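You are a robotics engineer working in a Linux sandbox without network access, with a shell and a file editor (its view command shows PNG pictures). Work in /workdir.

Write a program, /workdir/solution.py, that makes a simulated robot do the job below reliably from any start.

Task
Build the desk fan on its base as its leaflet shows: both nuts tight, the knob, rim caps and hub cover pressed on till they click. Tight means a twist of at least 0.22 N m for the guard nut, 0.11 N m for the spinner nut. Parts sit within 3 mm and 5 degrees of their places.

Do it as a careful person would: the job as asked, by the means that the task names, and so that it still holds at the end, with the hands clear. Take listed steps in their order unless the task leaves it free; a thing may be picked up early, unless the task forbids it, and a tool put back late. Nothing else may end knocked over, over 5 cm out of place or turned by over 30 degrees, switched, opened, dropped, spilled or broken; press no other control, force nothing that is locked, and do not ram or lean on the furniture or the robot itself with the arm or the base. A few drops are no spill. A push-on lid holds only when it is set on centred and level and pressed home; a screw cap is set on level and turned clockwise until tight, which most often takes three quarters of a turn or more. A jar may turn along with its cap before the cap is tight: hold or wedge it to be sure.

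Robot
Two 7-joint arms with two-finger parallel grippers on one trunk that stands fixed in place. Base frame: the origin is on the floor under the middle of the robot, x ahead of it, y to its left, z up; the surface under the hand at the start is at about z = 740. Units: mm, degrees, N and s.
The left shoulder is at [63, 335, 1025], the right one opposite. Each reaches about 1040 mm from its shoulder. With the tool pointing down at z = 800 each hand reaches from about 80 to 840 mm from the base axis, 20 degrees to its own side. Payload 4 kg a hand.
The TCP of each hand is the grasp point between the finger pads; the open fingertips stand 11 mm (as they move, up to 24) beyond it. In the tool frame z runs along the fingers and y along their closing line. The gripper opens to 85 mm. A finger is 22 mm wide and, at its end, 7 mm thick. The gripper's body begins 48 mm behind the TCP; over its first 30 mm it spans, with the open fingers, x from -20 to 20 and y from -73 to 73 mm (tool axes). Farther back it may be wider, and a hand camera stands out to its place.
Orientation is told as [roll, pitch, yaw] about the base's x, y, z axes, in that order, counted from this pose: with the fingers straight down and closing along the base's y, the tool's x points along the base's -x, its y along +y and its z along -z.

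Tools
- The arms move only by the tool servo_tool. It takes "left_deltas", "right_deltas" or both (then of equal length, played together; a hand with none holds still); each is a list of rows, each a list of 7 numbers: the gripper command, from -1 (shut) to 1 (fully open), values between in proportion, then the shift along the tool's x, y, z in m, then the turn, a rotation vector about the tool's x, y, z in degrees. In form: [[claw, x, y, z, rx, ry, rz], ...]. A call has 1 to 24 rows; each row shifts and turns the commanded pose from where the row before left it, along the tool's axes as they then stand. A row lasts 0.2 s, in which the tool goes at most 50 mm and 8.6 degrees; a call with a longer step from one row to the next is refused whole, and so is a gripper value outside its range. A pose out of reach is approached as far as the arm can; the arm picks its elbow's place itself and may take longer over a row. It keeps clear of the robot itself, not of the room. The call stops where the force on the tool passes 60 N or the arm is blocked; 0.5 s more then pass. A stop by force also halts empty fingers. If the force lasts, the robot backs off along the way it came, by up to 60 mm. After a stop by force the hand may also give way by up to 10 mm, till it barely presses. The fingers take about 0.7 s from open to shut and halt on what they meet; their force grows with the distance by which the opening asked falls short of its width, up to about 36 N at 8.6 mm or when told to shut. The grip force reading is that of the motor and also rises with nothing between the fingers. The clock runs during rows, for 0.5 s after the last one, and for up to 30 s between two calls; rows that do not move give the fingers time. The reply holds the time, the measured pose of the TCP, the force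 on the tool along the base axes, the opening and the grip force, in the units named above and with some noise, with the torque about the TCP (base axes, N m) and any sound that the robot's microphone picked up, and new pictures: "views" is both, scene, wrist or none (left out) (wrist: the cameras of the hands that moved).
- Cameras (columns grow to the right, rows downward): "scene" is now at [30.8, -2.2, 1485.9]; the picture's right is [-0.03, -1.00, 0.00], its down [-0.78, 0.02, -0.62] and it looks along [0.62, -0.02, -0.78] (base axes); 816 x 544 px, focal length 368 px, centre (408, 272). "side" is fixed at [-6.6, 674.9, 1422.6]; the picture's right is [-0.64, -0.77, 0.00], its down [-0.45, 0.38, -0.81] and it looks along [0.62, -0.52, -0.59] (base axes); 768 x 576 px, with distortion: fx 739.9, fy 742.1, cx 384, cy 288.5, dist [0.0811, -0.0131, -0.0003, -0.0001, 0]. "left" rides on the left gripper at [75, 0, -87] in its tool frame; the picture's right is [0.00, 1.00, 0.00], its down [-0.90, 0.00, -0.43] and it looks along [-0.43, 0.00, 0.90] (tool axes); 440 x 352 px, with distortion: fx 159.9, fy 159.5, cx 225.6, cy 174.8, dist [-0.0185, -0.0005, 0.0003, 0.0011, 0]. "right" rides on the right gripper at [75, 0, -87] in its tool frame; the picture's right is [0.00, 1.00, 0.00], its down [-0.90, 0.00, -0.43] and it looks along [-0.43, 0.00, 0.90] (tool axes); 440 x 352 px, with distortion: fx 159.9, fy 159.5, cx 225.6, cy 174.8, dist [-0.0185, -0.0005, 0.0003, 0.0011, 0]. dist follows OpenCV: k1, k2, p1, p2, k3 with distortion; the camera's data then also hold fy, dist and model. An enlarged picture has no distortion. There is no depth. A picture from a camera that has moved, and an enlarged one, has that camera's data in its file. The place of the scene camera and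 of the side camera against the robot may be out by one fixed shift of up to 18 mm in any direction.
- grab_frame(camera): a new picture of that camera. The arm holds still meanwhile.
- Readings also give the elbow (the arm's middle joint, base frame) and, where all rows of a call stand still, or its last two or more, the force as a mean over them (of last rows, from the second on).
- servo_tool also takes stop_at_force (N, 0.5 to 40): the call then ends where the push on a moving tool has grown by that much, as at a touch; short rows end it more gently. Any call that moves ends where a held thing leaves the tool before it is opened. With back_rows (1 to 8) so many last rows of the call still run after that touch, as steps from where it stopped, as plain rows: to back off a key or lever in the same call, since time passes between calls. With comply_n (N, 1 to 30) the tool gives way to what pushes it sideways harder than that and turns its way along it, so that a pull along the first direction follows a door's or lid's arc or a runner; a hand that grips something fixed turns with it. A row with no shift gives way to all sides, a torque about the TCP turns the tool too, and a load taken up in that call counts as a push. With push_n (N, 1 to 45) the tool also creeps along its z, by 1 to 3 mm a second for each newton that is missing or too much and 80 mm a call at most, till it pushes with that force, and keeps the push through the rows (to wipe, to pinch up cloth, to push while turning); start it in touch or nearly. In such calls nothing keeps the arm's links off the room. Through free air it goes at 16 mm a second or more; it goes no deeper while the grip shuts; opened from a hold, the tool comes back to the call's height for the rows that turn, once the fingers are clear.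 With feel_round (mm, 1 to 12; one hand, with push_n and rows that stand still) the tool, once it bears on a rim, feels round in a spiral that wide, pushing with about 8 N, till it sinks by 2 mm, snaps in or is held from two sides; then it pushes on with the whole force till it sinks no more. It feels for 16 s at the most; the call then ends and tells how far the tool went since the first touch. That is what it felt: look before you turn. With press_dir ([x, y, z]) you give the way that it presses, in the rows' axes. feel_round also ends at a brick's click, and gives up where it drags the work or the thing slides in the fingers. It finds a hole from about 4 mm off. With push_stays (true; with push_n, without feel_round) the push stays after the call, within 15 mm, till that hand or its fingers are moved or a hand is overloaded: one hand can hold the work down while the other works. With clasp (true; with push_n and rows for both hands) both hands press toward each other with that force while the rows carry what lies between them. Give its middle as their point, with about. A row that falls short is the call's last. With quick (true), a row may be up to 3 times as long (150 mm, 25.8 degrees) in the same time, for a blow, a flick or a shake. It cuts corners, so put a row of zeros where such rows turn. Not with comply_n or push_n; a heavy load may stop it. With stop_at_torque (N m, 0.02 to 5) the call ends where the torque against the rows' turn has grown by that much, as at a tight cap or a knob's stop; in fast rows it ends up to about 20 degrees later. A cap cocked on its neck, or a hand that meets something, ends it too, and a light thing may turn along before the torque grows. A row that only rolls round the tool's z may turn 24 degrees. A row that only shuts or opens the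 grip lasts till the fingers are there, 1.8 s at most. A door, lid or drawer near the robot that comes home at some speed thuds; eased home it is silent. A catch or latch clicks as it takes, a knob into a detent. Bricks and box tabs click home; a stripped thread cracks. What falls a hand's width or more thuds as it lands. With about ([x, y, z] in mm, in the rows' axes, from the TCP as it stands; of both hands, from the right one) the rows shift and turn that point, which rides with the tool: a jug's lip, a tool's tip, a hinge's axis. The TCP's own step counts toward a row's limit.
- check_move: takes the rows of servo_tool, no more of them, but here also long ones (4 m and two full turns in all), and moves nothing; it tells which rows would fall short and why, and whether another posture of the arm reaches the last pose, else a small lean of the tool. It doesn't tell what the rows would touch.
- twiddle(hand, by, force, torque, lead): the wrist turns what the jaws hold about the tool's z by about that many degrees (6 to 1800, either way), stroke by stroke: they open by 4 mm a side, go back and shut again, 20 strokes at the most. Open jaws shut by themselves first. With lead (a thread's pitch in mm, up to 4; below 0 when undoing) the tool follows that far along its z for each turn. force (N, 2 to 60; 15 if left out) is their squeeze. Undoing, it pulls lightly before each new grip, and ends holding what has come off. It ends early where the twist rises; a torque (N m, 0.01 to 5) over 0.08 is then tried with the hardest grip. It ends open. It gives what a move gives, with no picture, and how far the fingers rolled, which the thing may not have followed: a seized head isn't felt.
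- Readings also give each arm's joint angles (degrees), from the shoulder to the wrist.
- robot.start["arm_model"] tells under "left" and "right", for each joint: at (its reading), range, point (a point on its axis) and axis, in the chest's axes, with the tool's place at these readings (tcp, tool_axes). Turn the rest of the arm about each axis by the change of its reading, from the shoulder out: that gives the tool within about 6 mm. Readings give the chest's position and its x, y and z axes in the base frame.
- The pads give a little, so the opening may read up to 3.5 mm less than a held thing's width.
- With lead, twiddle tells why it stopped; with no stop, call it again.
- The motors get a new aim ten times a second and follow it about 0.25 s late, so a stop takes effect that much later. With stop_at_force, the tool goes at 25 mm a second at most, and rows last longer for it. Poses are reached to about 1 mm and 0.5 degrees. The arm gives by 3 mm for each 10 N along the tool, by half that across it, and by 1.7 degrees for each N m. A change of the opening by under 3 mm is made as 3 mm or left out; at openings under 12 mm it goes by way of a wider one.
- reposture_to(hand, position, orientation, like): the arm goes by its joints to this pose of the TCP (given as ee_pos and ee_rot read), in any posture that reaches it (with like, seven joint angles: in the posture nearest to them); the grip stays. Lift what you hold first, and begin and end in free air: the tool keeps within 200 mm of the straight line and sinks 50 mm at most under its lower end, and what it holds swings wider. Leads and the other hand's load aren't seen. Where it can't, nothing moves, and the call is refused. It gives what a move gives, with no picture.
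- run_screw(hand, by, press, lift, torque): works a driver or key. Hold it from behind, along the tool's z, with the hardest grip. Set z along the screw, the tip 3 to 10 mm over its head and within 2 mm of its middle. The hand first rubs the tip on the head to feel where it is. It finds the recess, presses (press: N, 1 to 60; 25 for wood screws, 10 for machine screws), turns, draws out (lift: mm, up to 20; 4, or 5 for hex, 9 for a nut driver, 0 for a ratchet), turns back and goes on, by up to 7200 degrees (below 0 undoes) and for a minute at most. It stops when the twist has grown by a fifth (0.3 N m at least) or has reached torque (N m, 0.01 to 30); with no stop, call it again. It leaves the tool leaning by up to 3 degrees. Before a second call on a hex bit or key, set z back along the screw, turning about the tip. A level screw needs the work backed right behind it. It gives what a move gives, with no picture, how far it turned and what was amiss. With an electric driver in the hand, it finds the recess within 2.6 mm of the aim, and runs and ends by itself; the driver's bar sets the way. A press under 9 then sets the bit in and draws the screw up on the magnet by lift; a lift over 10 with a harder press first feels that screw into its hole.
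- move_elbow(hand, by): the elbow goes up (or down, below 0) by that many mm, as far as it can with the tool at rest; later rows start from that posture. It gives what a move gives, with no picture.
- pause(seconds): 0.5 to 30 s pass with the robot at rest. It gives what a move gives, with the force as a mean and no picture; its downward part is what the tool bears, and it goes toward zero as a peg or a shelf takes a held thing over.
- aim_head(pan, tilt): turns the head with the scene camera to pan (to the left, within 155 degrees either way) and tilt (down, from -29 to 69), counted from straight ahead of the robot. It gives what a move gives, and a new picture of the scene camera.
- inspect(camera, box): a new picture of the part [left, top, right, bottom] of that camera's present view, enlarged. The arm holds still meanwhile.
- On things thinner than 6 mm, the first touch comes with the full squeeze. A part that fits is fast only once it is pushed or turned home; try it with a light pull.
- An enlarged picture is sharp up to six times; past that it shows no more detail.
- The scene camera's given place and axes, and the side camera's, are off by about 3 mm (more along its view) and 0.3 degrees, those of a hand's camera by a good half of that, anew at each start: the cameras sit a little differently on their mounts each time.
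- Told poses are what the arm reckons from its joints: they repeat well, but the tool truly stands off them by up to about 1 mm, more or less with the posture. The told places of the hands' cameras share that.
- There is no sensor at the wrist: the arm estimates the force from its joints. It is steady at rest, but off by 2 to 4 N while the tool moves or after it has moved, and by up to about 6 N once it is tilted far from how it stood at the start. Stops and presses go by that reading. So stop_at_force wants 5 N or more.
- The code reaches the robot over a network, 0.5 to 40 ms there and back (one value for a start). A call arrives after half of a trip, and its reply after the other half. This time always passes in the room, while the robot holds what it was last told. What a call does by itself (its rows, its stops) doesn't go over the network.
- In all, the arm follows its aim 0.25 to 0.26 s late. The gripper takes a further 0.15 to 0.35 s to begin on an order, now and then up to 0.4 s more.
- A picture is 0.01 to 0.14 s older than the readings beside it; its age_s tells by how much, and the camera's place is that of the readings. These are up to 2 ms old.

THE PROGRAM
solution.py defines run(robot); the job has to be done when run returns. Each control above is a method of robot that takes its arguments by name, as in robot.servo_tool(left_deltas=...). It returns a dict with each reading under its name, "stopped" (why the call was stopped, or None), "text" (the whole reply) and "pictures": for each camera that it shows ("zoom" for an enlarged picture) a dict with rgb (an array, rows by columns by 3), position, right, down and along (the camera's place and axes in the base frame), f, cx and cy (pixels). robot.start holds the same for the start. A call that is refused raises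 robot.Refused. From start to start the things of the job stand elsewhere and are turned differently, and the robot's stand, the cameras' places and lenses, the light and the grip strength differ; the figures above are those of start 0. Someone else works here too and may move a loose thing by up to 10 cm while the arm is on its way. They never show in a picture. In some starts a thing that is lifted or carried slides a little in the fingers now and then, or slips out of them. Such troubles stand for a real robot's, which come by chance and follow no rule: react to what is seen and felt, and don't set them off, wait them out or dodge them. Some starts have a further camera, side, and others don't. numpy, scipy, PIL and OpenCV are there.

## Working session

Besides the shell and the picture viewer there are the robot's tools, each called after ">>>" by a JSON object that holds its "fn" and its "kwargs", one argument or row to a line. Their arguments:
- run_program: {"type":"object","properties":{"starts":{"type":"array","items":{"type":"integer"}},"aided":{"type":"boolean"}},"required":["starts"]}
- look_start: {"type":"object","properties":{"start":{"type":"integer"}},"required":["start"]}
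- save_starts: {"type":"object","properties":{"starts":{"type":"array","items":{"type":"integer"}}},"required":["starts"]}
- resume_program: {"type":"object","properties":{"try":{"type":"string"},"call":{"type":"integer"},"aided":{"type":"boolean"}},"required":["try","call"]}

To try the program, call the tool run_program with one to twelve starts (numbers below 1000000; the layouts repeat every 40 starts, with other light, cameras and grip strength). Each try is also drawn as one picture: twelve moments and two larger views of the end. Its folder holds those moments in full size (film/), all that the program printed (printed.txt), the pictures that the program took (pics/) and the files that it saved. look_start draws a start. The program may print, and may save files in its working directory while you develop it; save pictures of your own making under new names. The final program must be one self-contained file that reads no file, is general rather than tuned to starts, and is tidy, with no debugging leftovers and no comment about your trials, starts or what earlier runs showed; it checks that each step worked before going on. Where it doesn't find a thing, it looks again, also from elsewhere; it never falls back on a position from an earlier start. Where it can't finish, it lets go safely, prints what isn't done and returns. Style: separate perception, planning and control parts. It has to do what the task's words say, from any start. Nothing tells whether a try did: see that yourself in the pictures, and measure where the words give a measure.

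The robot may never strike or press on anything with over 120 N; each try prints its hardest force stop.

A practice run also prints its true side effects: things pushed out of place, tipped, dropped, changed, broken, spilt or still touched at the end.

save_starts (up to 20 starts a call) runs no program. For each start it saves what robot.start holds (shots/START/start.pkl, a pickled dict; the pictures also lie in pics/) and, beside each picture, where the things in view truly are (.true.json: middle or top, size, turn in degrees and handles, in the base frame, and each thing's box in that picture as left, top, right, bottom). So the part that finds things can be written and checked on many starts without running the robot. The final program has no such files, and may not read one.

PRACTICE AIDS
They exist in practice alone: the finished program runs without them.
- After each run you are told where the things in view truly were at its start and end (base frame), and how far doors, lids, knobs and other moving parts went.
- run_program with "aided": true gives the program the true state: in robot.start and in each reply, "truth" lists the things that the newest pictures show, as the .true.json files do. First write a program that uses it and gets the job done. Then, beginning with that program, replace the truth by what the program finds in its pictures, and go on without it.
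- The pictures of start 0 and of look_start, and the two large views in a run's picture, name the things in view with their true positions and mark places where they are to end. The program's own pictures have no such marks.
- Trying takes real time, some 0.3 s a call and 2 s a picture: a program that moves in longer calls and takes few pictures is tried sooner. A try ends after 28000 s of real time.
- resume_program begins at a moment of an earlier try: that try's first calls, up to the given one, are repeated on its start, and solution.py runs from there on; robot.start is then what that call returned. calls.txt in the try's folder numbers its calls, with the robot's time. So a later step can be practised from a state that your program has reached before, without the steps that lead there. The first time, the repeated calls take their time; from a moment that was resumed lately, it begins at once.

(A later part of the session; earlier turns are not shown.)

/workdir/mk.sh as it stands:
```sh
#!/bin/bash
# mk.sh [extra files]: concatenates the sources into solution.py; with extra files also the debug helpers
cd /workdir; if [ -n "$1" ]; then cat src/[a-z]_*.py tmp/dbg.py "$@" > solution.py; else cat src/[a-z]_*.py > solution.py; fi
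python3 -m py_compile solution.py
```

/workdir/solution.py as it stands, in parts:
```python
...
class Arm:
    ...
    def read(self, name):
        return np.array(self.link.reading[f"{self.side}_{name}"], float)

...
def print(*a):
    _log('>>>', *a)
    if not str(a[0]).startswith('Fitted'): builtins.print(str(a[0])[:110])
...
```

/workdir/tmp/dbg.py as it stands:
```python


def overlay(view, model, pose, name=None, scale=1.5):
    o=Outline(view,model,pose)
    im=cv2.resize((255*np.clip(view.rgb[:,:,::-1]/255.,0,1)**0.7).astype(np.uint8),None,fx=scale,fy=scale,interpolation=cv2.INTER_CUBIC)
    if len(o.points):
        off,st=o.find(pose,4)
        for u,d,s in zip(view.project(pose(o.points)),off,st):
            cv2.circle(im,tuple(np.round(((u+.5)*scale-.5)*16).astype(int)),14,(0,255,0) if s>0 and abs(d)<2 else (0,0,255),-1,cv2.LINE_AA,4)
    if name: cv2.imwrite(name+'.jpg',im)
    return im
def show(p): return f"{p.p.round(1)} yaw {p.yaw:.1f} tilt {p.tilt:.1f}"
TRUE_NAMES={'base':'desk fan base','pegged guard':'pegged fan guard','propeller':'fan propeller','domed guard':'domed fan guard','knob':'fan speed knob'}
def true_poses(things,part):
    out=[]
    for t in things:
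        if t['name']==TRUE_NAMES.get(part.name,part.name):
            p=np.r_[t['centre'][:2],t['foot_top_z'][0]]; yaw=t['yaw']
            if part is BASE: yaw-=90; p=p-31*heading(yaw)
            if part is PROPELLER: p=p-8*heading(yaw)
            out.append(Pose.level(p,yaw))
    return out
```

```bash
cd /workdir && sed -n 300,575p src/z_job.py
```

```text
        world, arm = self.world, self.nearest_arm(thing.pose.p)
        for _ in range(6):
            helper = self.other(arm)
            helper.park()
            wedged, offset = world.is_wedged(thing), plan_offset(world, arm.reach, step)
            if wedged:
                grip = plan_grip(world, arm.reach, thing, offset)
                arm.park()
                self.bear_on(helper, plan_tray_hold(world, helper.reach, thing, grip), TRAY_PUSH)
            self.take(arm, thing, offset)
            if wedged:
                arm.pull_free()
            world.loose.remove(thing)
            self.clicks_before, self.presses = self.link.clicks, 0
            arm.rise(max(HOVER_Z, arm.aim.p[2] + 60), GENTLY)
            helper.park()
            if world.stands_level(thing):
                return arm
            if thing.part.fallen and thing.part.is_big:
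                self.turn_over(arm, helper)
                arm = helper
            thing = self.set_down(arm)
        raise Trouble(f"the {step.part.name} does not stand level")

    # ---- Fitting a part

    def check_grasp(self, arm):
        """Measures how the held part sits in the fingers; tells whether it is seen there."""
        expected = arm.pose @ arm.grasp
        view = arm.camera.look(arm.held.bounds(expected, 14))
        pose, support = locate_held(view, arm.held, expected, self.world.fan_parts())
        if support > ENOUGH:
            arm.grasp = arm.pose.inverse() @ pose
        return support > ENOUGH

    def check_seat(self, arm, step):
        """Measures the fan from close by a step's seat."""
        world = self.world
        view = arm.camera.look(step.part.bounds(world.seat(step, step.rest - 12), 40))
        pose, support = locate(view, self.fan_model(), world.fan, 5, spread=SLIDING)
        if support > ENOUGH:
            world.fan = pose
        else:
            self.find_fan(arm.camera)

    def insert(self, arm, step, tool_at):
        """Feels the held part down from over its seat; tells whether it has entered."""
        def foot():
            return (arm.pose @ arm.grasp).p[2] - TABLE_Z

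        def lower(forces):
            goal = arm.aim.shifted(UP * (tool_at(step.rest - 3).p[2] - arm.aim.p[2]))
            arm.lower(goal, forces, tool_at(step.rest + 1.8).p[2], step=2.5)

        lower((6, 9))
        if foot() > step.sunk and not step.part.is_big:
            self.check_grasp(arm)
        if step.sunk < foot() < step.mouth + 3:
            arm.feel_round()
            lower((6,))
        return arm.holds(step.part) and (foot() < step.sunk or arm.is_caught())

    def put_on(self, arm, step):
        """Lowers the held part onto its seat and lets it go there."""
        world, part = self.world, step.part
        turned, _ = plan_placing(world, arm.reach, part, arm.grasp, world.seat(step, step.rest))

        def tool_at(height):
            return world.seat(step, height) @ turned @ arm.grasp.inverse()

        for _ in range(2):
            arm.travel(plan_lookout(arm.reach, part, arm.grasp, tool_at(step.rest), arm.aim.p))
            self.find_fan(arm.camera)
            if not part.is_big:
                arm.travel(tool_at(step.mouth + 22))
            if not self.check_grasp(arm):
                raise Trouble(f"the {part.name} is not seen in the fingers")
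            if not part.is_big:
                self.check_seat(arm, step)
            arm.travel(tool_at(step.mouth + 6))
            if self.insert(arm, step, tool_at):
                arm.let_go(part)
                arm.rise(TABLE_Z + step.mouth + part.height + 45, GENTLY)
                return
            arm.rise(step=GENTLY)
        raise Trouble(f"the {part.name} does not go onto its seat")

    def on_seat(self, arm, step):
        """The pose of a step's part if it is on its seat. A guard askew there counts as loose."""
        world, part = self.world, step.part
        if step.clicks and self.clicked():
            return world.seat(step, step.home)
        yaw, seat = yaw_and_tilt(arm.aim)[0], world.seat(step, step.rest).p
        if part.is_big:
            arm.travel(arm.reach.over(seat, TRAVEL_Z, yaw=yaw))
            view = self.find_fan(arm.camera)
        else:
            arm.travel(arm.reach.over(seat, seat[2] + part.height + 65, yaw=yaw))
            self.find_fan(arm.camera)
            self.check_seat(arm, step)
            view = arm.camera.look(part.bounds(world.seat(step, step.rest), 20))
        low, high = (world.seat(step, height) for height in
                     (step.home, step.sunk if step.clicks else step.rest))
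        pose, support = locate_seated(view, part, low, high, world.fan_parts())
        if support <= SURELY:
            return None
        if part.period:
            world.loose = [thing for thing in world.loose if thing.part.upright is not part]
        if (np.linalg.norm((pose.p - low.p)[:2]) < 3 and pose.tilt < 2.5
                and low.p[2] - 3 < pose.p[2] < high.p[2] + 3):
            return pose
        if part.period:
            world.loose.append(Thing(part, pose))
        return None

    def press(self, arm, step):
        """Presses on a part with shut fingers, harder and harder till it clicks."""
        world = self.world
        top = world.seat(step, step.rest).p + UP * (step.part.height + fingertip(0))
        highest = top[2] + step.sunk - step.rest + 1
        arm.set_opening(0)
        arm.travel(tool_pose(top + UP * 12, yaw_and_tilt(arm.aim)[0]))
        arm.lower(arm.aim.shifted(-UP * 18), (6, 9), top[2] + 3, step=2)
        touch, clicks = arm.pose, self.link.clicks
        if not top[2] - 4 < touch.p[2] < highest:
            raise Trouble(f"the {step.part.name} is not felt on its seat")
        way = plan_press_way(world, arm.reach, step)
        for depth in PRESS_DEPTHS:
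            stopped = arm.play(arm.rows_to(touch.shifted(way * depth), 2.5) + arm.still(2))
            if stopped or self.link.clicks > clicks or arm.push > HARDEST_PRESS:
                break
        arm.play(arm.rows_to(touch.shifted(UP * 2), 4))
        arm.rise(top[2] + 30, GENTLY)

    def steady(self, helper):
        """One hand bears down on the base's plate, so that it does not turn with a nut."""
        self.watch_fan(helper)
        self.bear_on(helper, plan_steadying(self.world, helper.reach), STEADYING_PUSH)

    def screw(self, arm, step, nut):
        """Runs a nut down its thread in long strokes, then tightens it."""
        part = step.part
        tool = tool_pose(nut.p + UP * (part.tips + fingertip(part.width)), arm.stroke_yaw())
        arm.set_opening(part.width + FINGER_ROOM)
        arm.move(Pose(arm.aim.p, tool.R))
        arm.move(Pose([*tool.p[:2], arm.aim.p[2]], tool.R))
        arm.lower(tool, (TOUCH, TOUCH + 3), tool.p[2] + 2)
        if arm.pose.p[2] > tool.p[2] + 2:
            raise Trouble(f"the fingers do not get round the {part.name}")
        to_go = min(nut.p[2] - TABLE_Z, step.rest) - step.home
        for stroke in range(int(max(to_go - 0.3, 0) / STROKE_FEED)):
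            arm.stroke(part.width, STROKE_FEED + (stroke == 0))
        stops = 0
        for _ in range(5):
            if stops < 2:
                stops += arm.twiddle(90 if stops else 540, step.torque)
        arm.let_go(part)
        arm.rise(arm.aim.p[2] + 45, GENTLY)
        if stops < 2:
            raise Trouble(f"the {part.name} does not come tight")

    def clicked(self):
        return self.link.clicks > self.clicks_before

    def press_home(self, arm, step):
        """Makes sure of a push fit: it clicks, or else stays put under the hardest press twice."""
        if not self.clicked():
            self.press(arm, step)
            self.presses += 1
        if not self.clicked() and self.presses < 2:
            raise Trouble(f"the {step.part.name} does not click")

    def loose_part(self, part, again):
        world = self.world
        if again and self.missing(part):
            self.search(part)
        if not world.loose_ones(part):
            raise Trouble(f"no {part.name} is in sight")
        return min(world.loose_ones(part), key=lambda t: np.linalg.norm(t.pose.p - world.fan.p))

    def fit(self, step, again):
        """One step of the leaflet. Once tried before, its part may be on its seat already."""
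        world, part = self.world, step.part
        arm, pose = self.nearest_arm(world.seat(step, 0).p), None
        if again:
            view = self.watch_fan(arm)
            if step.torque:
                world.fan, _ = locate_turned(view, self.fan_model(), world.fan)
            pose = self.on_seat(arm, step)
        if pose is None:
            arm = self.fetch(self.loose_part(part, again), step)
            self.put_on(arm, step)
        if step.clicks:
            self.press_home(arm, step)
        if step.torque:
            self.steady(self.other(arm))
        pose = self.on_seat(arm, step)
        if pose and step.torque:
            self.screw(arm, step, pose)
            pose = self.on_seat(arm, step)
            arm.park()
            if pose and pose.p[2] > TABLE_Z + step.home + 3:
                raise Trouble(f"the {part.name} is stuck above its seat")
        if pose is None:
            raise Trouble(f"the {part.name} is not on its seat")
        seat = Pose.level(np.r_[pose.p[:2], TABLE_Z + step.home], pose.yaw)
        world.built.append((part, world.fan.inverse() @ seat))

    # ---- The whole

    def release(self, arm):
        """Opens the fingers, unless they hold a part that can be put down elsewhere."""
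        if arm.held is BASE:
            if arm.is_gripping:
                arm.feel(arm.aim.shifted(-UP * 10), step=2)
            base = arm.pose @ arm.grasp
            self.world.fan = Pose.level([*base.p[:2], TABLE_Z], base.yaw)
        elif arm.held and arm.is_gripping:
            return
        arm.held = None
        if arm.is_gripping:
            arm.set_opening(arm.opening + FINGER_ROOM)
        arm.play(arm.still())

    def free_hands(self):
        """Puts down what the hands hold, and takes them clear of everything."""
        for arm in sorted(self.arms, key=lambda arm: arm.lean):
            self.release(arm)
            arm.rise(step=GENTLY)
            if not arm.held:
                arm.park()
        for arm in self.arms:
            if arm.held:
                self.set_down(arm)
                arm.park()

    def persist(self, action):
        """Tries something several times, with a new look round after each trouble."""
        for attempt in range(ATTEMPTS):
            try:
                if attempt:
                    self.free_hands()
                    if self.surveyed:
                        self.survey()
                return action(attempt > 0)
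            except Trouble as trouble:
                print(f"Trouble: {trouble}.")
        raise Trouble("giving up")

    def build(self):
        self.persist(lambda again: self.find_base())
        self.persist(lambda again: self.draw_base_near())
        for arm in reversed(self.arms):
            self.persist(lambda again: self.calibrate(arm))
        while self.steps:
            self.clicks_before, self.presses = self.link.clicks, 0
            self.persist(lambda again: self.fit(self.steps[0], again))
            print(f"Fitted the {self.steps.pop(0).part.name}.")


def run(robot):
    job = Job(robot)
    try:
        job.build()
    except Trouble:
        print("Not done: " + ", ".join(step.part.name for step in job.steps) + ".")
    for _ in range(3):
        try:
            return job.free_hands()
        except Trouble as trouble:
            print(f"Trouble in taking the hands clear: {trouble}.")
```

```bash
cd /workdir && ./mk.sh && wc -l solution.py && echo "long lines:" && grep -n "^.\{101,\}" solution.py; echo "suspicious:"; grep -n -i "truth\|open(\|pickle\|imwrite\|debug\|trace\|start [0-9]\|TODO\|XXX\|np.load\|np.save" solution.py; python3 - <<'E'
import ast, collections, re
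src=open('/workdir/solution.py').read()
t=ast.parse(src)
names=collections.Counter(re.findall(r'[A-Za-z_][A-Za-z_0-9]*',src))
for n in ast.walk(t):
    if isinstance(n,(ast.FunctionDef,ast.ClassDef)) and names[n.name]<2 and not n.name.startswith('__'): print('unused def',n.name)
    if isinstance(n,ast.Name) and isinstance(n.ctx,ast.Store) and names[n.id]<2: print('unused name',n.id,n.lineno)
    if isinstance(n,ast.Attribute) and isinstance(n.ctx,ast.Store) and names[n.attr]<2: print('unused attr',n.attr,n.lineno)
# unused locals and args
for f in ast.walk(t):
    if isinstance(f,ast.FunctionDef):
        loads={n.id for n in ast.walk(f) if isinstance(n,ast.Name) and isinstance(n.ctx,ast.Load)}
        stores={n.id for n in ast.walk(f) if isinstance(n,ast.Name) and isinstance(n.ctx,ast.Store)}|{a.arg for a in f.args.args}
        for s in stores-loads:
            if s not in('_','self'): print('unused local',f.name,s)
E
cp solution.py bak/solution_062.py
```

```text
2326 solution.py
long lines:
suspicious:
unused def run
unused local outline eye
unused local outline eye
```

>>> {"fn": "run_program", "kwargs": {
  "starts": [320,321,322,323,324,325,326,327,328,329,330,331]
}}

```text
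start 320: the program ran to its end; ended at 809 s after 400 calls; force stops 0; side effects: none; picture: runs/062_start320/film.png
truly, at the start (base frame, mm): desk fan base middle [599.0, 59.0, 818.0], turned -82.0 degrees; pegged fan guard middle [623.0, 307.0, 770.0], turned -82.0 degrees; fan propeller middle [545.0, -171.0, 757.0], turned -91.0 degrees; domed fan guard middle [640.0, -323.0, 767.0], turned -91.0 degrees; guard nut middle [657.0, 453.0, 750.0], turned -82.0 degrees; spinner nut middle [587.0, 443.0, 751.0], turned -82.0 degrees; rim cap middle [480.0, 371.0, 751.0], turned -82.0 degrees; rim cap middle [487.0, 322.0, 751.0], turned -82.0 degrees; rim cap middle [495.0, 273.0, 751.0], turned -82.0 degrees; rim cap middle [502.0, 223.0, 751.0], turned -82.0 degrees; hub cover middle [711.0, -127.0, 752.0], turned -105.0 degrees; fan speed knob middle [474.0, 429.0, 752.0], turned 113.0 degrees; fan nuts tray middle [587.0, 342.0, 745.0], turned -82.0 degrees; fan blade tray middle [599.0, -250.0, 745.0], turned -91.0 degrees
truly, at the end (base frame, mm): desk fan base middle [480.0, 19.0, 818.0], turned -81.0 degrees; pegged fan guard middle [511.0, 23.0, 866.0], turned -81.0 degrees; fan propeller middle [514.0, 16.0, 874.0], turned -70.0 degrees; domed fan guard middle [511.0, 23.0, 899.0], turned -80.0 degrees; guard nut middle [511.0, 23.0, 851.0], turned -130.0 degrees; spinner nut middle [511.0, 23.0, 895.0], turned -131.0 degrees; rim cap middle [438.0, 76.0, 890.0], turned -117.0 degrees; rim cap middle [563.0, 97.0, 890.0], turned -26.0 degrees; rim cap middle [584.0, -29.0, 890.0], turned -100.0 degrees; rim cap middle [459.0, -50.0, 890.0], turned 156.0 degrees; hub cover middle [511.0, 23.0, 919.0], turned 135.0 degrees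; fan speed knob middle [407.0, 7.0, 776.0], turned 66.0 degrees; stock card middle [90.0, -567.0, 851.0], turned -176.0 degrees; fan nuts tray middle [587.0, 342.0, 745.0], turned -82.0 degrees
Fitted the knob.
Fitted the pegged guard.
Fitted the guard nut.
Fitted the propeller.
Fitted the spinner nut.
Fitted the domed guard.
Fitted the rim cap.
Fitted the rim cap.
Fitted the rim cap.
Fitted the rim cap.
Fitted the hub cover.

start 321: the program ran to its end; ended at 816 s after 413 calls; force stops 0; side effects: none; picture: runs/062_start321/film.png
truly, at the start (base frame, mm): desk fan base middle [611.0, 68.0, 818.0], turned -83.0 degrees; pegged fan guard middle [619.0, 277.0, 770.0], turned -87.0 degrees; fan propeller middle [561.0, -136.0, 757.0], turned -89.0 degrees; domed fan guard middle [662.0, -283.0, 767.0], turned -89.0 degrees; guard nut middle [665.0, 420.0, 750.0], turned -87.0 degrees; spinner nut middle [596.0, 416.0, 751.0], turned -87.0 degrees; rim cap middle [482.0, 354.0, 751.0], turned -87.0 degrees; rim cap middle [485.0, 304.0, 751.0], turned -87.0 degrees; rim cap middle [488.0, 254.0, 751.0], turned -87.0 degrees; rim cap middle [490.0, 204.0, 751.0], turned -87.0 degrees; hub cover middle [533.0, -302.0, 752.0], turned 40.0 degrees; fan speed knob middle [492.0, 528.0, 748.0], turned -92.0 degrees; fan nuts tray middle [586.0, 315.0, 745.0], turned -87.0 degrees; fan blade tray middle [617.0, -212.0, 745.0], turned -89.0 degrees
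truly, at the end (base frame, mm): desk fan base middle [391.0, 24.0, 818.0], turned -83.0 degrees; pegged fan guard middle [422.0, 27.0, 866.0], turned -83.0 degrees; fan propeller middle [425.0, 21.0, 874.0], turned -63.0 degrees; domed fan guard middle [421.0, 27.0, 899.0], turned -83.0 degrees; guard nut middle [422.0, 28.0, 851.0], turned -133.0 degrees; spinner nut middle [422.0, 28.0, 895.0], turned -133.0 degrees; rim cap middle [351.0, 83.0, 890.0], turned -119.0 degrees; rim cap middle [477.0, 98.0, 890.0], turned -34.0 degrees; rim cap middle [493.0, -28.0, 890.0], turned -113.0 degrees; rim cap middle [367.0, -44.0, 890.0], turned 146.0 degrees; hub cover middle [421.0, 27.0, 919.0], turned 88.0 degrees; fan speed knob middle [317.0, 14.0, 776.0], turned -147.0 degrees; stock card middle [90.0, -567.0, 851.0], turned -176.0 degrees; fan nuts tray middle [586.0, 315.0, 745.0], turned -87.0 degrees
Fitted the knob.
Fitted the pegged guard.
Fitted the guard nut.
Fitted the propeller.
Fitted the spinner nut.
Fitted the domed guard.
Trouble: the fingers did not get the rim cap.
Fitted the rim cap.
Fitted the rim cap.
Fitted the rim cap.
Fitted the rim cap.
Fitted the hub cover.

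start 322: the program ran to its end; ended at 844 s after 416 calls; force stops 0; side effects: none; picture: runs/062_start322/film.png
truly, at the start (base frame, mm): desk fan base middle [679.0, 25.0, 818.0], turned -97.0 degrees; pegged fan guard middle [691.0, 235.0, 770.0], turned -90.0 degrees; fan propeller middle [486.0, -182.0, 757.0], turned 36.0 degrees; domed fan guard middle [685.0, -359.0, 767.0], turned -91.0 degrees; guard nut middle [746.0, 375.0, 750.0], turned -90.0 degrees; spinner nut middle [676.0, 375.0, 751.0], turned -90.0 degrees; rim cap middle [559.0, 320.0, 751.0], turned -90.0 degrees; rim cap middle [559.0, 270.0, 751.0], turned -90.0 degrees; rim cap middle [559.0, 220.0, 751.0], turned -90.0 degrees; rim cap middle [559.0, 170.0, 751.0], turned -90.0 degrees; hub cover middle [554.0, -393.0, 752.0], turned -39.0 degrees; fan speed knob middle [586.0, 485.0, 748.0], turned 10.0 degrees; fan nuts tray middle [661.0, 275.0, 745.0], turned -90.0 degrees; fan blade tray middle [644.0, -286.0, 745.0], turned -91.0 degrees
truly, at the end (base frame, mm): desk fan base middle [428.0, 4.0, 818.0], turned -96.0 degrees; pegged fan guard middle [459.0, 1.0, 866.0], turned -95.0 degrees; fan propeller middle [460.0, 9.0, 874.0], turned 81.0 degrees; domed fan guard middle [459.0, 1.0, 899.0], turned -95.0 degrees; guard nut middle [459.0, 1.0, 851.0], turned -143.0 degrees; spinner nut middle [459.0, 1.0, 895.0], turned -123.0 degrees; rim cap middle [401.0, 70.0, 890.0], turned -129.0 degrees; rim cap middle [528.0, 59.0, 890.0], turned -36.0 degrees; rim cap middle [517.0, -68.0, 890.0], turned -132.0 degrees; rim cap middle [390.0, -57.0, 890.0], turned 144.0 degrees; hub cover middle [459.0, 1.0, 919.0], turned 5.0 degrees; fan speed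 knob middle [355.0, 12.0, 776.0], turned -67.0 degrees; stock card middle [140.0, -617.0, 851.0], turned -176.0 degrees
Fitted the knob.
Fitted the pegged guard.
Fitted the guard nut.
Fitted the propeller.
Fitted the spinner nut.
Fitted the domed guard.
Fitted the rim cap.
Fitted the rim cap.
Fitted the rim cap.
Fitted the rim cap.
Fitted the hub cover.

start 323: the program ran to its end; ended at 823 s after 401 calls; force stops 0; side effects: none; picture: runs/062_start323/film.png
truly, at the start (base frame, mm): desk fan base middle [720.0, -22.0, 818.0], turned 101.0 degrees; pegged fan guard middle [741.0, 185.0, 770.0], turned -90.0 degrees; fan propeller middle [640.0, -247.0, 757.0], turned -89.0 degrees; domed fan guard middle [739.0, -395.0, 767.0], turned -89.0 degrees; guard nut middle [796.0, 325.0, 750.0], turned -90.0 degrees; spinner nut middle [726.0, 325.0, 751.0], turned -90.0 degrees; rim cap middle [609.0, 270.0, 751.0], turned -90.0 degrees; rim cap middle [609.0, 220.0, 751.0], turned -90.0 degrees; rim cap middle [609.0, 170.0, 751.0], turned -90.0 degrees; rim cap middle [609.0, 120.0, 751.0], turned -90.0 degrees; hub cover middle [583.0, -416.0, 752.0], turned 76.0 degrees; fan speed knob middle [637.0, 416.0, 748.0], turned -131.0 degrees; fan nuts tray middle [711.0, 225.0, 745.0], turned -90.0 degrees; fan blade tray middle [695.0, -324.0, 745.0], turned -89.0 degrees
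truly, at the end (base frame, mm): desk fan base middle [528.0, -33.0, 818.0], turned 101.0 degrees; pegged fan guard middle [497.0, -39.0, 866.0], turned -79.0 degrees; fan propeller middle [502.0, -46.0, 874.0], turned -60.0 degrees; domed fan guard middle [498.0, -39.0, 899.0], turned -79.0 degrees; guard nut middle [498.0, -39.0, 851.0], turned -123.0 degrees; spinner nut middle [498.0, -39.0, 895.0], turned -123.0 degrees; rim cap middle [572.0, -90.0, 890.0], turned -116.0 degrees; rim cap middle [447.0, -114.0, 890.0], turned 161.0 degrees; rim cap middle [423.0, 11.0, 890.0], turned -101.0 degrees; rim cap middle [548.0, 35.0, 890.0], turned -20.0 degrees; hub cover middle [498.0, -39.0, 919.0], turned 115.0 degrees; fan speed knob middle [601.0, -19.0, 776.0], turned -164.0 degrees; stock card middle [190.0, -667.0, 851.0], turned -176.0 degrees
Fitted the knob.
Fitted the pegged guard.
Fitted the guard nut.
Fitted the propeller.
Fitted the spinner nut.
Fitted the domed guard.
Fitted the rim cap.
Fitted the rim cap.
Fitted the rim cap.
Fitted the rim cap.
Fitted the hub cover.

start 324: the program ran to its end; ended at 791 s after 395 calls; force stops 0; side effects: none; picture: runs/062_start324/film.png
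truly, at the start (base frame, mm): desk fan base middle [633.0, 71.0, 818.0], turned -78.0 degrees; pegged fan guard middle [621.0, 281.0, 770.0], turned -90.0 degrees; fan propeller middle [533.0, -135.0, 757.0], turned -78.0 degrees; domed fan guard middle [635.0, -308.0, 767.0], turned -89.0 degrees; guard nut middle [675.0, 421.0, 750.0], turned -90.0 degrees; spinner nut middle [605.0, 421.0, 751.0], turned -90.0 degrees; rim cap middle [488.0, 365.0, 751.0], turned -90.0 degrees; rim cap middle [489.0, 315.0, 751.0], turned -90.0 degrees; rim cap middle [489.0, 265.0, 751.0], turned -90.0 degrees; rim cap middle [489.0, 215.0, 751.0], turned -90.0 degrees; hub cover middle [509.0, -356.0, 752.0], turned 177.0 degrees; fan speed knob middle [474.0, 527.0, 748.0], turned 132.0 degrees; fan blade tray middle [591.0, -236.0, 745.0], turned -89.0 degrees; fan nuts tray middle [591.0, 321.0, 745.0], turned -90.0 degrees
truly, at the end (base frame, mm): desk fan base middle [383.0, 33.0, 818.0], turned -77.0 degrees; pegged fan guard middle [413.0, 40.0, 866.0], turned -77.0 degrees; fan propeller middle [417.0, 33.0, 874.0], turned -60.0 degrees; domed fan guard middle [413.0, 41.0, 899.0], turned -77.0 degrees; guard nut middle [413.0, 40.0, 851.0], turned -150.0 degrees; spinner nut middle [413.0, 40.0, 895.0], turned -147.0 degrees; rim cap middle [336.0, 88.0, 890.0], turned -116.0 degrees; rim cap middle [460.0, 117.0, 890.0], turned -29.0 degrees; rim cap middle [489.0, -7.0, 890.0], turned -110.0 degrees; rim cap middle [365.0, -36.0, 890.0], turned 163.0 degrees; hub cover middle [413.0, 41.0, 919.0], turned -131.0 degrees; fan speed knob middle [310.0, 17.0, 776.0], turned 82.0 degrees; stock card middle [90.0, -567.0, 851.0], turned -176.0 degrees; fan nuts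 tray middle [591.0, 321.0, 745.0], turned -90.0 degrees
Fitted the knob.
Fitted the pegged guard.
Fitted the guard nut.
Fitted the propeller.
Fitted the spinner nut.
Fitted the domed guard.
Fitted the rim cap.
Fitted the rim cap.
Fitted the rim cap.
Fitted the rim cap.
Fitted the hub cover.

start 325: the program ran to its end; ended at 854 s after 415 calls; force stops 0; side effects: none; picture: runs/062_start325/film.png
truly, at the start (base frame, mm): desk fan base middle [679.0, 15.0, 818.0], turned 103.0 degrees; pegged fan guard middle [709.0, 267.0, 770.0], turned -87.0 degrees; fan propeller middle [654.0, -214.0, 757.0], turned -97.0 degrees; domed fan guard middle [734.0, -374.0, 767.0], turned -97.0 degrees; guard nut middle [757.0, 409.0, 750.0], turned -87.0 degrees; spinner nut middle [687.0, 406.0, 751.0], turned -87.0 degrees; rim cap middle [573.0, 345.0, 751.0], turned -87.0 degrees; rim cap middle [576.0, 295.0, 751.0], turned -87.0 degrees; rim cap middle [578.0, 245.0, 751.0], turned -87.0 degrees; rim cap middle [581.0, 195.0, 751.0], turned -87.0 degrees; hub cover middle [621.0, -348.0, 752.0], turned 175.0 degrees; fan speed knob middle [581.0, 431.0, 752.0], turned 43.0 degrees; fan nuts tray middle [677.0, 305.0, 745.0], turned -87.0 degrees
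truly, at the end (base frame, mm): desk fan base middle [558.0, 3.0, 818.0], turned 105.0 degrees; pegged fan guard middle [527.0, -5.0, 866.0], turned -74.0 degrees; fan propeller middle [529.0, -13.0, 874.0], turned -79.0 degrees; domed fan guard middle [528.0, -5.0, 899.0], turned -74.0 degrees; guard nut middle [528.0, -5.0, 851.0], turned -132.0 degrees; spinner nut middle [528.0, -5.0, 895.0], turned -125.0 degrees; rim cap middle [606.0, -49.0, 890.0], turned -110.0 degrees; rim cap middle [484.0, -84.0, 890.0], turned 153.0 degrees; rim cap middle [449.0, 38.0, 890.0], turned -102.0 degrees; rim cap middle [571.0, 74.0, 890.0], turned -12.0 degrees; hub cover middle [528.0, -5.0, 919.0], turned -150.0 degrees; fan speed knob middle [629.0, 22.0, 776.0], turned -79.0 degrees; stock card middle [190.0, -617.0, 851.0], turned -176.0 degrees
Trouble: the left arm does not reach [639.  14. 985.].
Fitted the knob.
Fitted the pegged guard.
Fitted the guard nut.
Fitted the propeller.
Fitted the spinner nut.
Fitted the domed guard.
Fitted the rim cap.
Fitted the rim cap.
Fitted the rim cap.
Fitted the rim cap.
Fitted the hub cover.

start 326: the program ran to its end; ended at 857 s after 427 calls; force stops 0; side effects: none; picture: runs/062_start326/film.png
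truly, at the start (base frame, mm): desk fan base middle [691.0, 31.0, 818.0], turned 82.0 degrees; pegged fan guard middle [691.0, 235.0, 770.0], turned -90.0 degrees; fan propeller middle [612.0, -182.0, 757.0], turned -90.0 degrees; domed fan guard middle [709.0, -332.0, 767.0], turned -90.0 degrees; guard nut middle [746.0, 375.0, 750.0], turned -90.0 degrees; spinner nut middle [676.0, 375.0, 751.0], turned -90.0 degrees; rim cap middle [559.0, 320.0, 751.0], turned -90.0 degrees; rim cap middle [559.0, 270.0, 751.0], turned -90.0 degrees; rim cap middle [559.0, 220.0, 751.0], turned -90.0 degrees; rim cap middle [559.0, 170.0, 751.0], turned -90.0 degrees; hub cover middle [576.0, -366.0, 752.0], turned -118.0 degrees; fan speed knob middle [572.0, 466.0, 748.0], turned -60.0 degrees; fan blade tray middle [666.0, -260.0, 745.0], turned -90.0 degrees; fan nuts tray middle [661.0, 275.0, 745.0], turned -90.0 degrees
truly, at the end (base frame, mm): desk fan base middle [507.0, -9.0, 818.0], turned 82.0 degrees; pegged fan guard middle [477.0, -5.0, 866.0], turned -98.0 degrees; fan propeller middle [479.0, -12.0, 874.0], turned -73.0 degrees; domed fan guard middle [477.0, -5.0, 899.0], turned -98.0 degrees; guard nut middle [477.0, -5.0, 851.0], turned -129.0 degrees; spinner nut middle [477.0, -5.0, 895.0], turned -144.0 degrees; rim cap middle [531.0, -77.0, 890.0], turned -143.0 degrees; rim cap middle [405.0, -60.0, 890.0], turned -48.0 degrees; rim cap middle [422.0, 66.0, 890.0], turned -64.0 degrees; rim cap middle [548.0, 49.0, 890.0], turned -36.0 degrees; hub cover middle [477.0, -5.0, 919.0], turned -74.0 degrees; fan speed knob middle [581.0, -19.0, 776.0], turned -109.0 degrees; stock card middle [140.0, -617.0, 851.0], turned -176.0 degrees
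Fitted the knob.
Fitted the pegged guard.
Fitted the guard nut.
Fitted the propeller.
Fitted the spinner nut.
Fitted the domed guard.
Fitted the rim cap.
Trouble: the fingers did not get the rim cap.
Fitted the rim cap.
Fitted the rim cap.
Fitted the rim cap.
Fitted the hub cover.

start 327: the program ran to its end; ended at 798 s after 397 calls; force stops 0; side effects: none; picture: runs/062_start327/film.png
truly, at the start (base frame, mm): desk fan base middle [592.0, 62.0, 818.0], turned -89.0 degrees; pegged fan guard middle [641.0, 285.0, 770.0], turned -90.0 degrees; fan propeller middle [542.0, -139.0, 757.0], turned -86.0 degrees; domed fan guard middle [651.0, -281.0, 767.0], turned -86.0 degrees; guard nut middle [696.0, 425.0, 750.0], turned -90.0 degrees; spinner nut middle [626.0, 425.0, 751.0], turned -90.0 degrees; rim cap middle [509.0, 370.0, 751.0], turned -90.0 degrees; rim cap middle [509.0, 320.0, 751.0], turned -90.0 degrees; rim cap middle [509.0, 270.0, 751.0], turned -90.0 degrees; rim cap middle [509.0, 220.0, 751.0], turned -90.0 degrees; hub cover middle [505.0, -264.0, 752.0], turned 127.0 degrees; fan speed knob middle [552.0, 515.0, 748.0], turned 99.0 degrees; fan nuts tray middle [611.0, 325.0, 745.0], turned -90.0 degrees; fan blade tray middle [603.0, -212.0, 745.0], turned -86.0 degrees
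truly, at the end (base frame, mm): desk fan base middle [413.0, 31.0, 818.0], turned -88.0 degrees; pegged fan guard middle [444.0, 33.0, 866.0], turned -88.0 degrees; fan propeller middle [447.0, 26.0, 874.0], turned -64.0 degrees; domed fan guard middle [445.0, 32.0, 899.0], turned -88.0 degrees; guard nut middle [444.0, 32.0, 851.0], turned -141.0 degrees; spinner nut middle [444.0, 32.0, 895.0], turned -145.0 degrees; rim cap middle [379.0, 94.0, 890.0], turned -132.0 degrees; rim cap middle [506.0, 98.0, 890.0], turned -38.0 degrees; rim cap middle [510.0, -29.0, 890.0], turned -117.0 degrees; rim cap middle [383.0, -33.0, 890.0], turned 148.0 degrees; hub cover middle [445.0, 32.0, 919.0], turned 161.0 degrees; fan speed knob middle [339.0, 29.0, 776.0], turned 49.0 degrees; stock card middle [90.0, -567.0, 851.0], turned -176.0 degrees; fan nuts tray middle [611.0, 325.0, 745.0], turned -90.0 degrees
Fitted the knob.
Fitted the pegged guard.
Fitted the guard nut.
Fitted the propeller.
Fitted the spinner nut.
Fitted the domed guard.
Fitted the rim cap.
Fitted the rim cap.
Fitted the rim cap.
Fitted the rim cap.
Fitted the hub cover.

start 328: the program ran to its end; ended at 844 s after 400 calls; force stops 0; side effects: none; picture: runs/062_start328/film.png
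truly, at the start (base frame, mm): desk fan base middle [531.0, 65.0, 818.0], turned -98.0 degrees; pegged fan guard middle [630.0, 274.0, 770.0], turned -88.0 degrees; fan propeller middle [357.0, -138.0, 753.0], turned -150.0 degrees; domed fan guard middle [630.0, -141.0, 767.0], turned -174.0 degrees; guard nut middle [679.0, 416.0, 750.0], turned -88.0 degrees; spinner nut middle [609.0, 413.0, 751.0], turned -88.0 degrees; rim cap middle [495.0, 354.0, 751.0], turned -88.0 degrees; rim cap middle [497.0, 304.0, 751.0], turned -88.0 degrees; rim cap middle [499.0, 254.0, 751.0], turned -88.0 degrees; rim cap middle [501.0, 204.0, 751.0], turned -88.0 degrees; hub cover middle [493.0, -350.0, 752.0], turned 165.0 degrees; fan speed knob middle [468.0, 437.0, 752.0], turned 53.0 degrees; fan nuts tray middle [598.0, 313.0, 745.0], turned -88.0 degrees; fan blade tray middle [611.0, -205.0, 745.0], turned -90.0 degrees
truly, at the end (base frame, mm): desk fan base middle [345.0, 63.0, 818.0], turned -99.0 degrees; pegged fan guard middle [375.0, 58.0, 866.0], turned -99.0 degrees; fan propeller middle [370.0, 52.0, 874.0], turned -131.0 degrees; domed fan guard middle [375.0, 58.0, 899.0], turned -99.0 degrees; guard nut middle [375.0, 58.0, 851.0], turned -133.0 degrees; spinner nut middle [375.0, 58.0, 895.0], turned -134.0 degrees; rim cap middle [322.0, 131.0, 890.0], turned -134.0 degrees; rim cap middle [448.0, 112.0, 890.0], turned -52.0 degrees; rim cap middle [429.0, -14.0, 890.0], turned -132.0 degrees; rim cap middle [303.0, 5.0, 890.0], turned -29.0 degrees; hub cover middle [375.0, 58.0, 919.0], turned -141.0 degrees; fan speed knob middle [272.0, 74.0, 776.0], turned -9.0 degrees; stock card middle [90.0, -567.0, 851.0], turned -176.0 degrees; fan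 nuts tray middle [598.0, 313.0, 745.0], turned -88.0 degrees
Fitted the knob.
Fitted the pegged guard.
Fitted the guard nut.
Fitted the propeller.
Fitted the spinner nut.
Fitted the domed guard.
Fitted the rim cap.
Fitted the rim cap.
Fitted the rim cap.
Fitted the rim cap.
Fitted the hub cover.

start 329: the program ran to its end; ended at 846 s after 426 calls; force stops 0; side effects: none; picture: runs/062_start329/film.png
truly, at the start (base frame, mm): desk fan base middle [741.0, -37.0, 818.0], turned -92.0 degrees; pegged fan guard middle [732.0, 187.0, 770.0], turned -91.0 degrees; fan propeller middle [647.0, -220.0, 757.0], turned -94.0 degrees; domed fan guard middle [735.0, -375.0, 767.0], turned -94.0 degrees; guard nut middle [789.0, 326.0, 750.0], turned -91.0 degrees; spinner nut middle [719.0, 327.0, 751.0], turned -91.0 degrees; rim cap middle [601.0, 274.0, 751.0], turned -91.0 degrees; rim cap middle [600.0, 224.0, 751.0], turned -91.0 degrees; rim cap middle [600.0, 174.0, 751.0], turned -91.0 degrees; rim cap middle [599.0, 124.0, 751.0], turned -91.0 degrees; hub cover middle [601.0, -343.0, 752.0], turned -120.0 degrees; fan speed knob middle [557.0, 446.0, 748.0], turned 80.0 degrees; fan blade tray middle [697.0, -301.0, 745.0], turned -94.0 degrees; fan nuts tray middle [703.0, 228.0, 745.0], turned -91.0 degrees
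truly, at the end (base frame, mm): desk fan base middle [463.0, -34.0, 818.0], turned -91.0 degrees; pegged fan guard middle [494.0, -34.0, 866.0], turned -91.0 degrees; fan propeller middle [496.0, -41.0, 874.0], turned -71.0 degrees; domed fan guard middle [493.0, -34.0, 899.0], turned -91.0 degrees; guard nut middle [494.0, -34.0, 851.0], turned -143.0 degrees; spinner nut middle [494.0, -34.0, 895.0], turned -138.0 degrees; rim cap middle [431.0, 30.0, 890.0], turned -133.0 degrees; rim cap middle [558.0, 28.0, 890.0], turned -34.0 degrees; rim cap middle [557.0, -99.0, 890.0], turned -140.0 degrees; rim cap middle [429.0, -97.0, 890.0], turned 156.0 degrees; hub cover middle [493.0, -34.0, 919.0], turned -87.0 degrees; fan speed knob middle [389.0, -33.0, 776.0], turned 24.0 degrees; stock card middle [190.0, -667.0, 851.0], turned -176.0 degrees
Fitted the knob.
Fitted the pegged guard.
Fitted the guard nut.
Fitted the propeller.
Fitted the spinner nut.
Fitted the domed guard.
Fitted the rim cap.
Trouble: the fingers did not get the rim cap.
Fitted the rim cap.
Fitted the rim cap.
Fitted the rim cap.
Fitted the hub cover.

start 330: the program ran to its end; ended at 828 s after 407 calls; force stops 0; side effects: none; picture: runs/062_start330/film.png
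truly, at the start (base frame, mm): desk fan base middle [602.0, 39.0, 818.0], turned -90.0 degrees; pegged fan guard middle [621.0, 230.0, 770.0], turned -91.0 degrees; fan propeller middle [553.0, -158.0, 757.0], turned -94.0 degrees; domed fan guard middle [639.0, -314.0, 767.0], turned -94.0 degrees; guard nut middle [678.0, 369.0, 750.0], turned -91.0 degrees; spinner nut middle [608.0, 370.0, 751.0], turned -91.0 degrees; rim cap middle [490.0, 317.0, 751.0], turned -91.0 degrees; rim cap middle [489.0, 267.0, 751.0], turned -91.0 degrees; rim cap middle [489.0, 217.0, 751.0], turned -91.0 degrees; rim cap middle [488.0, 167.0, 751.0], turned -91.0 degrees; hub cover middle [501.0, -353.0, 752.0], turned -35.0 degrees; fan speed knob middle [535.0, 484.0, 748.0], turned 25.0 degrees; fan nuts tray middle [591.0, 270.0, 745.0], turned -91.0 degrees; fan blade tray middle [602.0, -239.0, 745.0], turned -94.0 degrees
truly, at the end (base frame, mm): desk fan base middle [345.0, 4.0, 818.0], turned -89.0 degrees; pegged fan guard middle [376.0, 4.0, 866.0], turned -88.0 degrees; fan propeller middle [378.0, -3.0, 874.0], turned -64.0 degrees; domed fan guard middle [376.0, 5.0, 899.0], turned -88.0 degrees; guard nut middle [376.0, 4.0, 851.0], turned -140.0 degrees; spinner nut middle [376.0, 4.0, 895.0], turned -136.0 degrees; rim cap middle [310.0, 66.0, 890.0], turned -137.0 degrees; rim cap middle [437.0, 70.0, 890.0], turned -36.0 degrees; rim cap middle [441.0, -57.0, 890.0], turned -116.0 degrees; rim cap middle [314.0, -61.0, 890.0], turned 161.0 degrees; hub cover middle [376.0, 5.0, 919.0], turned 12.0 degrees; fan speed knob middle [271.0, 2.0, 776.0], turned -39.0 degrees; stock card middle [90.0, -617.0, 851.0], turned -176.0 degrees; fan nuts tray middle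 [591.0, 270.0, 745.0], turned -91.0 degrees
Trouble: the left arm was stopped: stopped in row 12 (left hand): the held thing left the tool; the commanded pose is now the measured one.
Fitted the knob.
Fitted the pegged guard.
Fitted the guard nut.
Fitted the propeller.
Fitted the spinner nut.
Fitted the domed guard.
Fitted the rim cap.
Fitted the rim cap.
Fitted the rim cap.
Fitted the rim cap.
Fitted the hub cover.

start 331: the program ran to its end; ended at 847 s after 427 calls; force stops 0; side effects: none; picture: runs/062_start331/film.png
truly, at the start (base frame, mm): desk fan base middle [544.0, 84.0, 818.0], turned 84.0 degrees; pegged fan guard middle [610.0, 291.0, 770.0], turned -88.0 degrees; fan propeller middle [553.0, -154.0, 757.0], turned -89.0 degrees; domed fan guard middle [653.0, -301.0, 767.0], turned -89.0 degrees; guard nut middle [661.0, 433.0, 750.0], turned -88.0 degrees; spinner nut middle [591.0, 431.0, 751.0], turned -88.0 degrees; rim cap middle [476.0, 372.0, 751.0], turned -88.0 degrees; rim cap middle [477.0, 322.0, 751.0], turned -88.0 degrees; rim cap middle [479.0, 272.0, 751.0], turned -88.0 degrees; rim cap middle [480.0, 222.0, 751.0], turned -88.0 degrees; hub cover middle [510.0, -343.0, 752.0], turned -122.0 degrees; fan speed knob middle [524.0, 452.0, 752.0], turned 29.0 degrees; fan nuts tray middle [579.0, 330.0, 745.0], turned -88.0 degrees; fan blade tray middle [609.0, -230.0, 745.0], turned -89.0 degrees
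truly, at the end (base frame, mm): desk fan base middle [501.0, 22.0, 818.0], turned 85.0 degrees; pegged fan guard middle [471.0, 25.0, 866.0], turned -95.0 degrees; fan propeller middle [473.0, 17.0, 874.0], turned -71.0 degrees; domed fan guard middle [471.0, 24.0, 899.0], turned -95.0 degrees; guard nut middle [470.0, 24.0, 851.0], turned -139.0 degrees; spinner nut middle [470.0, 24.0, 895.0], turned -135.0 degrees; rim cap middle [528.0, -45.0, 890.0], turned -142.0 degrees; rim cap middle [401.0, -33.0, 890.0], turned -50.0 degrees; rim cap middle [413.0, 94.0, 890.0], turned -127.0 degrees; rim cap middle [540.0, 82.0, 890.0], turned -43.0 degrees; hub cover middle [471.0, 24.0, 919.0], turned -86.0 degrees; fan speed knob middle [575.0, 15.0, 776.0], turned -40.0 degrees; stock card middle [90.0, -567.0, 851.0], turned -176.0 degrees; fan nuts tray middle [579.0, 330.0, 745.0], turned -88.0 degrees
Trouble: the fingers did not get the knob.
Fitted the knob.
Fitted the pegged guard.
Fitted the guard nut.
Fitted the propeller.
Fitted the spinner nut.
Fitted the domed guard.
Fitted the rim cap.
Fitted the rim cap.
Fitted the rim cap.
Fitted the rim cap.
Fitted the hub cover.
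```

```bash
cd /workdir && ls runs/062_start321 && ls runs/062_start321/pics | head -5 && head -c 1500 runs/062_start321/calls.txt && echo ... && for s in 321 325 326 329 330 331; do echo == $s; grep -n "aim_head" runs/062_start$s/calls.txt | cut -c1-150; done
```

```text
calls.txt
film
film.png
pics
printed.txt
solution.py
000_left.json
000_left.png
000_right.json
000_right.png
000_scene.json
1 5.3 s servo_tool
2 6.5 s servo_tool
3 11.8 s servo_tool
4 12.8 s servo_tool
5 14.0 s aim_head
6 14.0 s inspect
7 14.3 s inspect
8 18.1 s servo_tool
9 18.2 s inspect
10 18.2 s inspect
11 24.1 s servo_tool
12 24.1 s inspect
13 25.7 s servo_tool
14 25.7 s inspect
15 26.7 s servo_tool
16 31.2 s servo_tool
17 32.5 s servo_tool
18 33.9 s servo_tool
19 39.2 s servo_tool
20 40.7 s servo_tool
21 41.8 s servo_tool
22 44.5 s servo_tool
23 48.0 s servo_tool
24 52.7 s servo_tool
25 54.2 s servo_tool
26 54.2 s inspect
27 54.2 s inspect
28 54.3 s inspect
29 55.2 s servo_tool
30 60.5 s servo_tool
31 62.0 s servo_tool
32 62.0 s inspect
33 62.1 s inspect
34 63.0 s servo_tool
35 63.9 s servo_tool
36 65.4 s servo_tool
37 65.4 s inspect
38 65.5 s inspect
39 66.9 s servo_tool
40 69.8 s servo_tool
41 70.9 s reposture_to
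42 74.0 s servo_tool
43 75.5 s servo_tool
44 75.5 s inspect
45 75.5 s inspect
46 75.6 s inspect
47 76.5 s servo_tool
48 81.8 s servo_tool
49 83.3 s servo_tool
50 83.3 s inspect
51 83.3 s inspect
52 84.3 s servo_tool
53 85.4 s servo_tool
54 86.9 s servo_tool
55 86.9 s inspect
56 86.9 s inspect
57 88.3 s servo_tool
58 92.8 s servo_tool
59 92.8 s inspect
60 96.4 s servo_tool
61 96.4 s inspect
62 97.5 s servo_tool
63 101.8 s servo_tool
64 103.1 s servo_tool
65 105.2 s servo_tool
66 106.9 s servo_tool
67 110.2 s servo_tool
68 110.2 s inspect
69 113.8 s servo_tool
70 113.8 s inspect
71 113.8 s inspect
72 115.0 s servo_tool
73 117.5 s servo_tool
74 118.4 s servo_tool
75 119.9 s servo_too...
== 321
5:5 14.0 s aim_head
271:271 603.5 s aim_head
== 325
5:5 14.1 s aim_head
21:21 38.0 s aim_head
== 326
5:5 13.9 s aim_head
307:307 683.7 s aim_head
== 329
5:5 14.1 s aim_head
301:301 659.4 s aim_head
== 330
5:5 14.3 s aim_head
26:26 49.4 s aim_head
== 331
5:5 13.9 s aim_head
74:74 116.8 s aim_head
```

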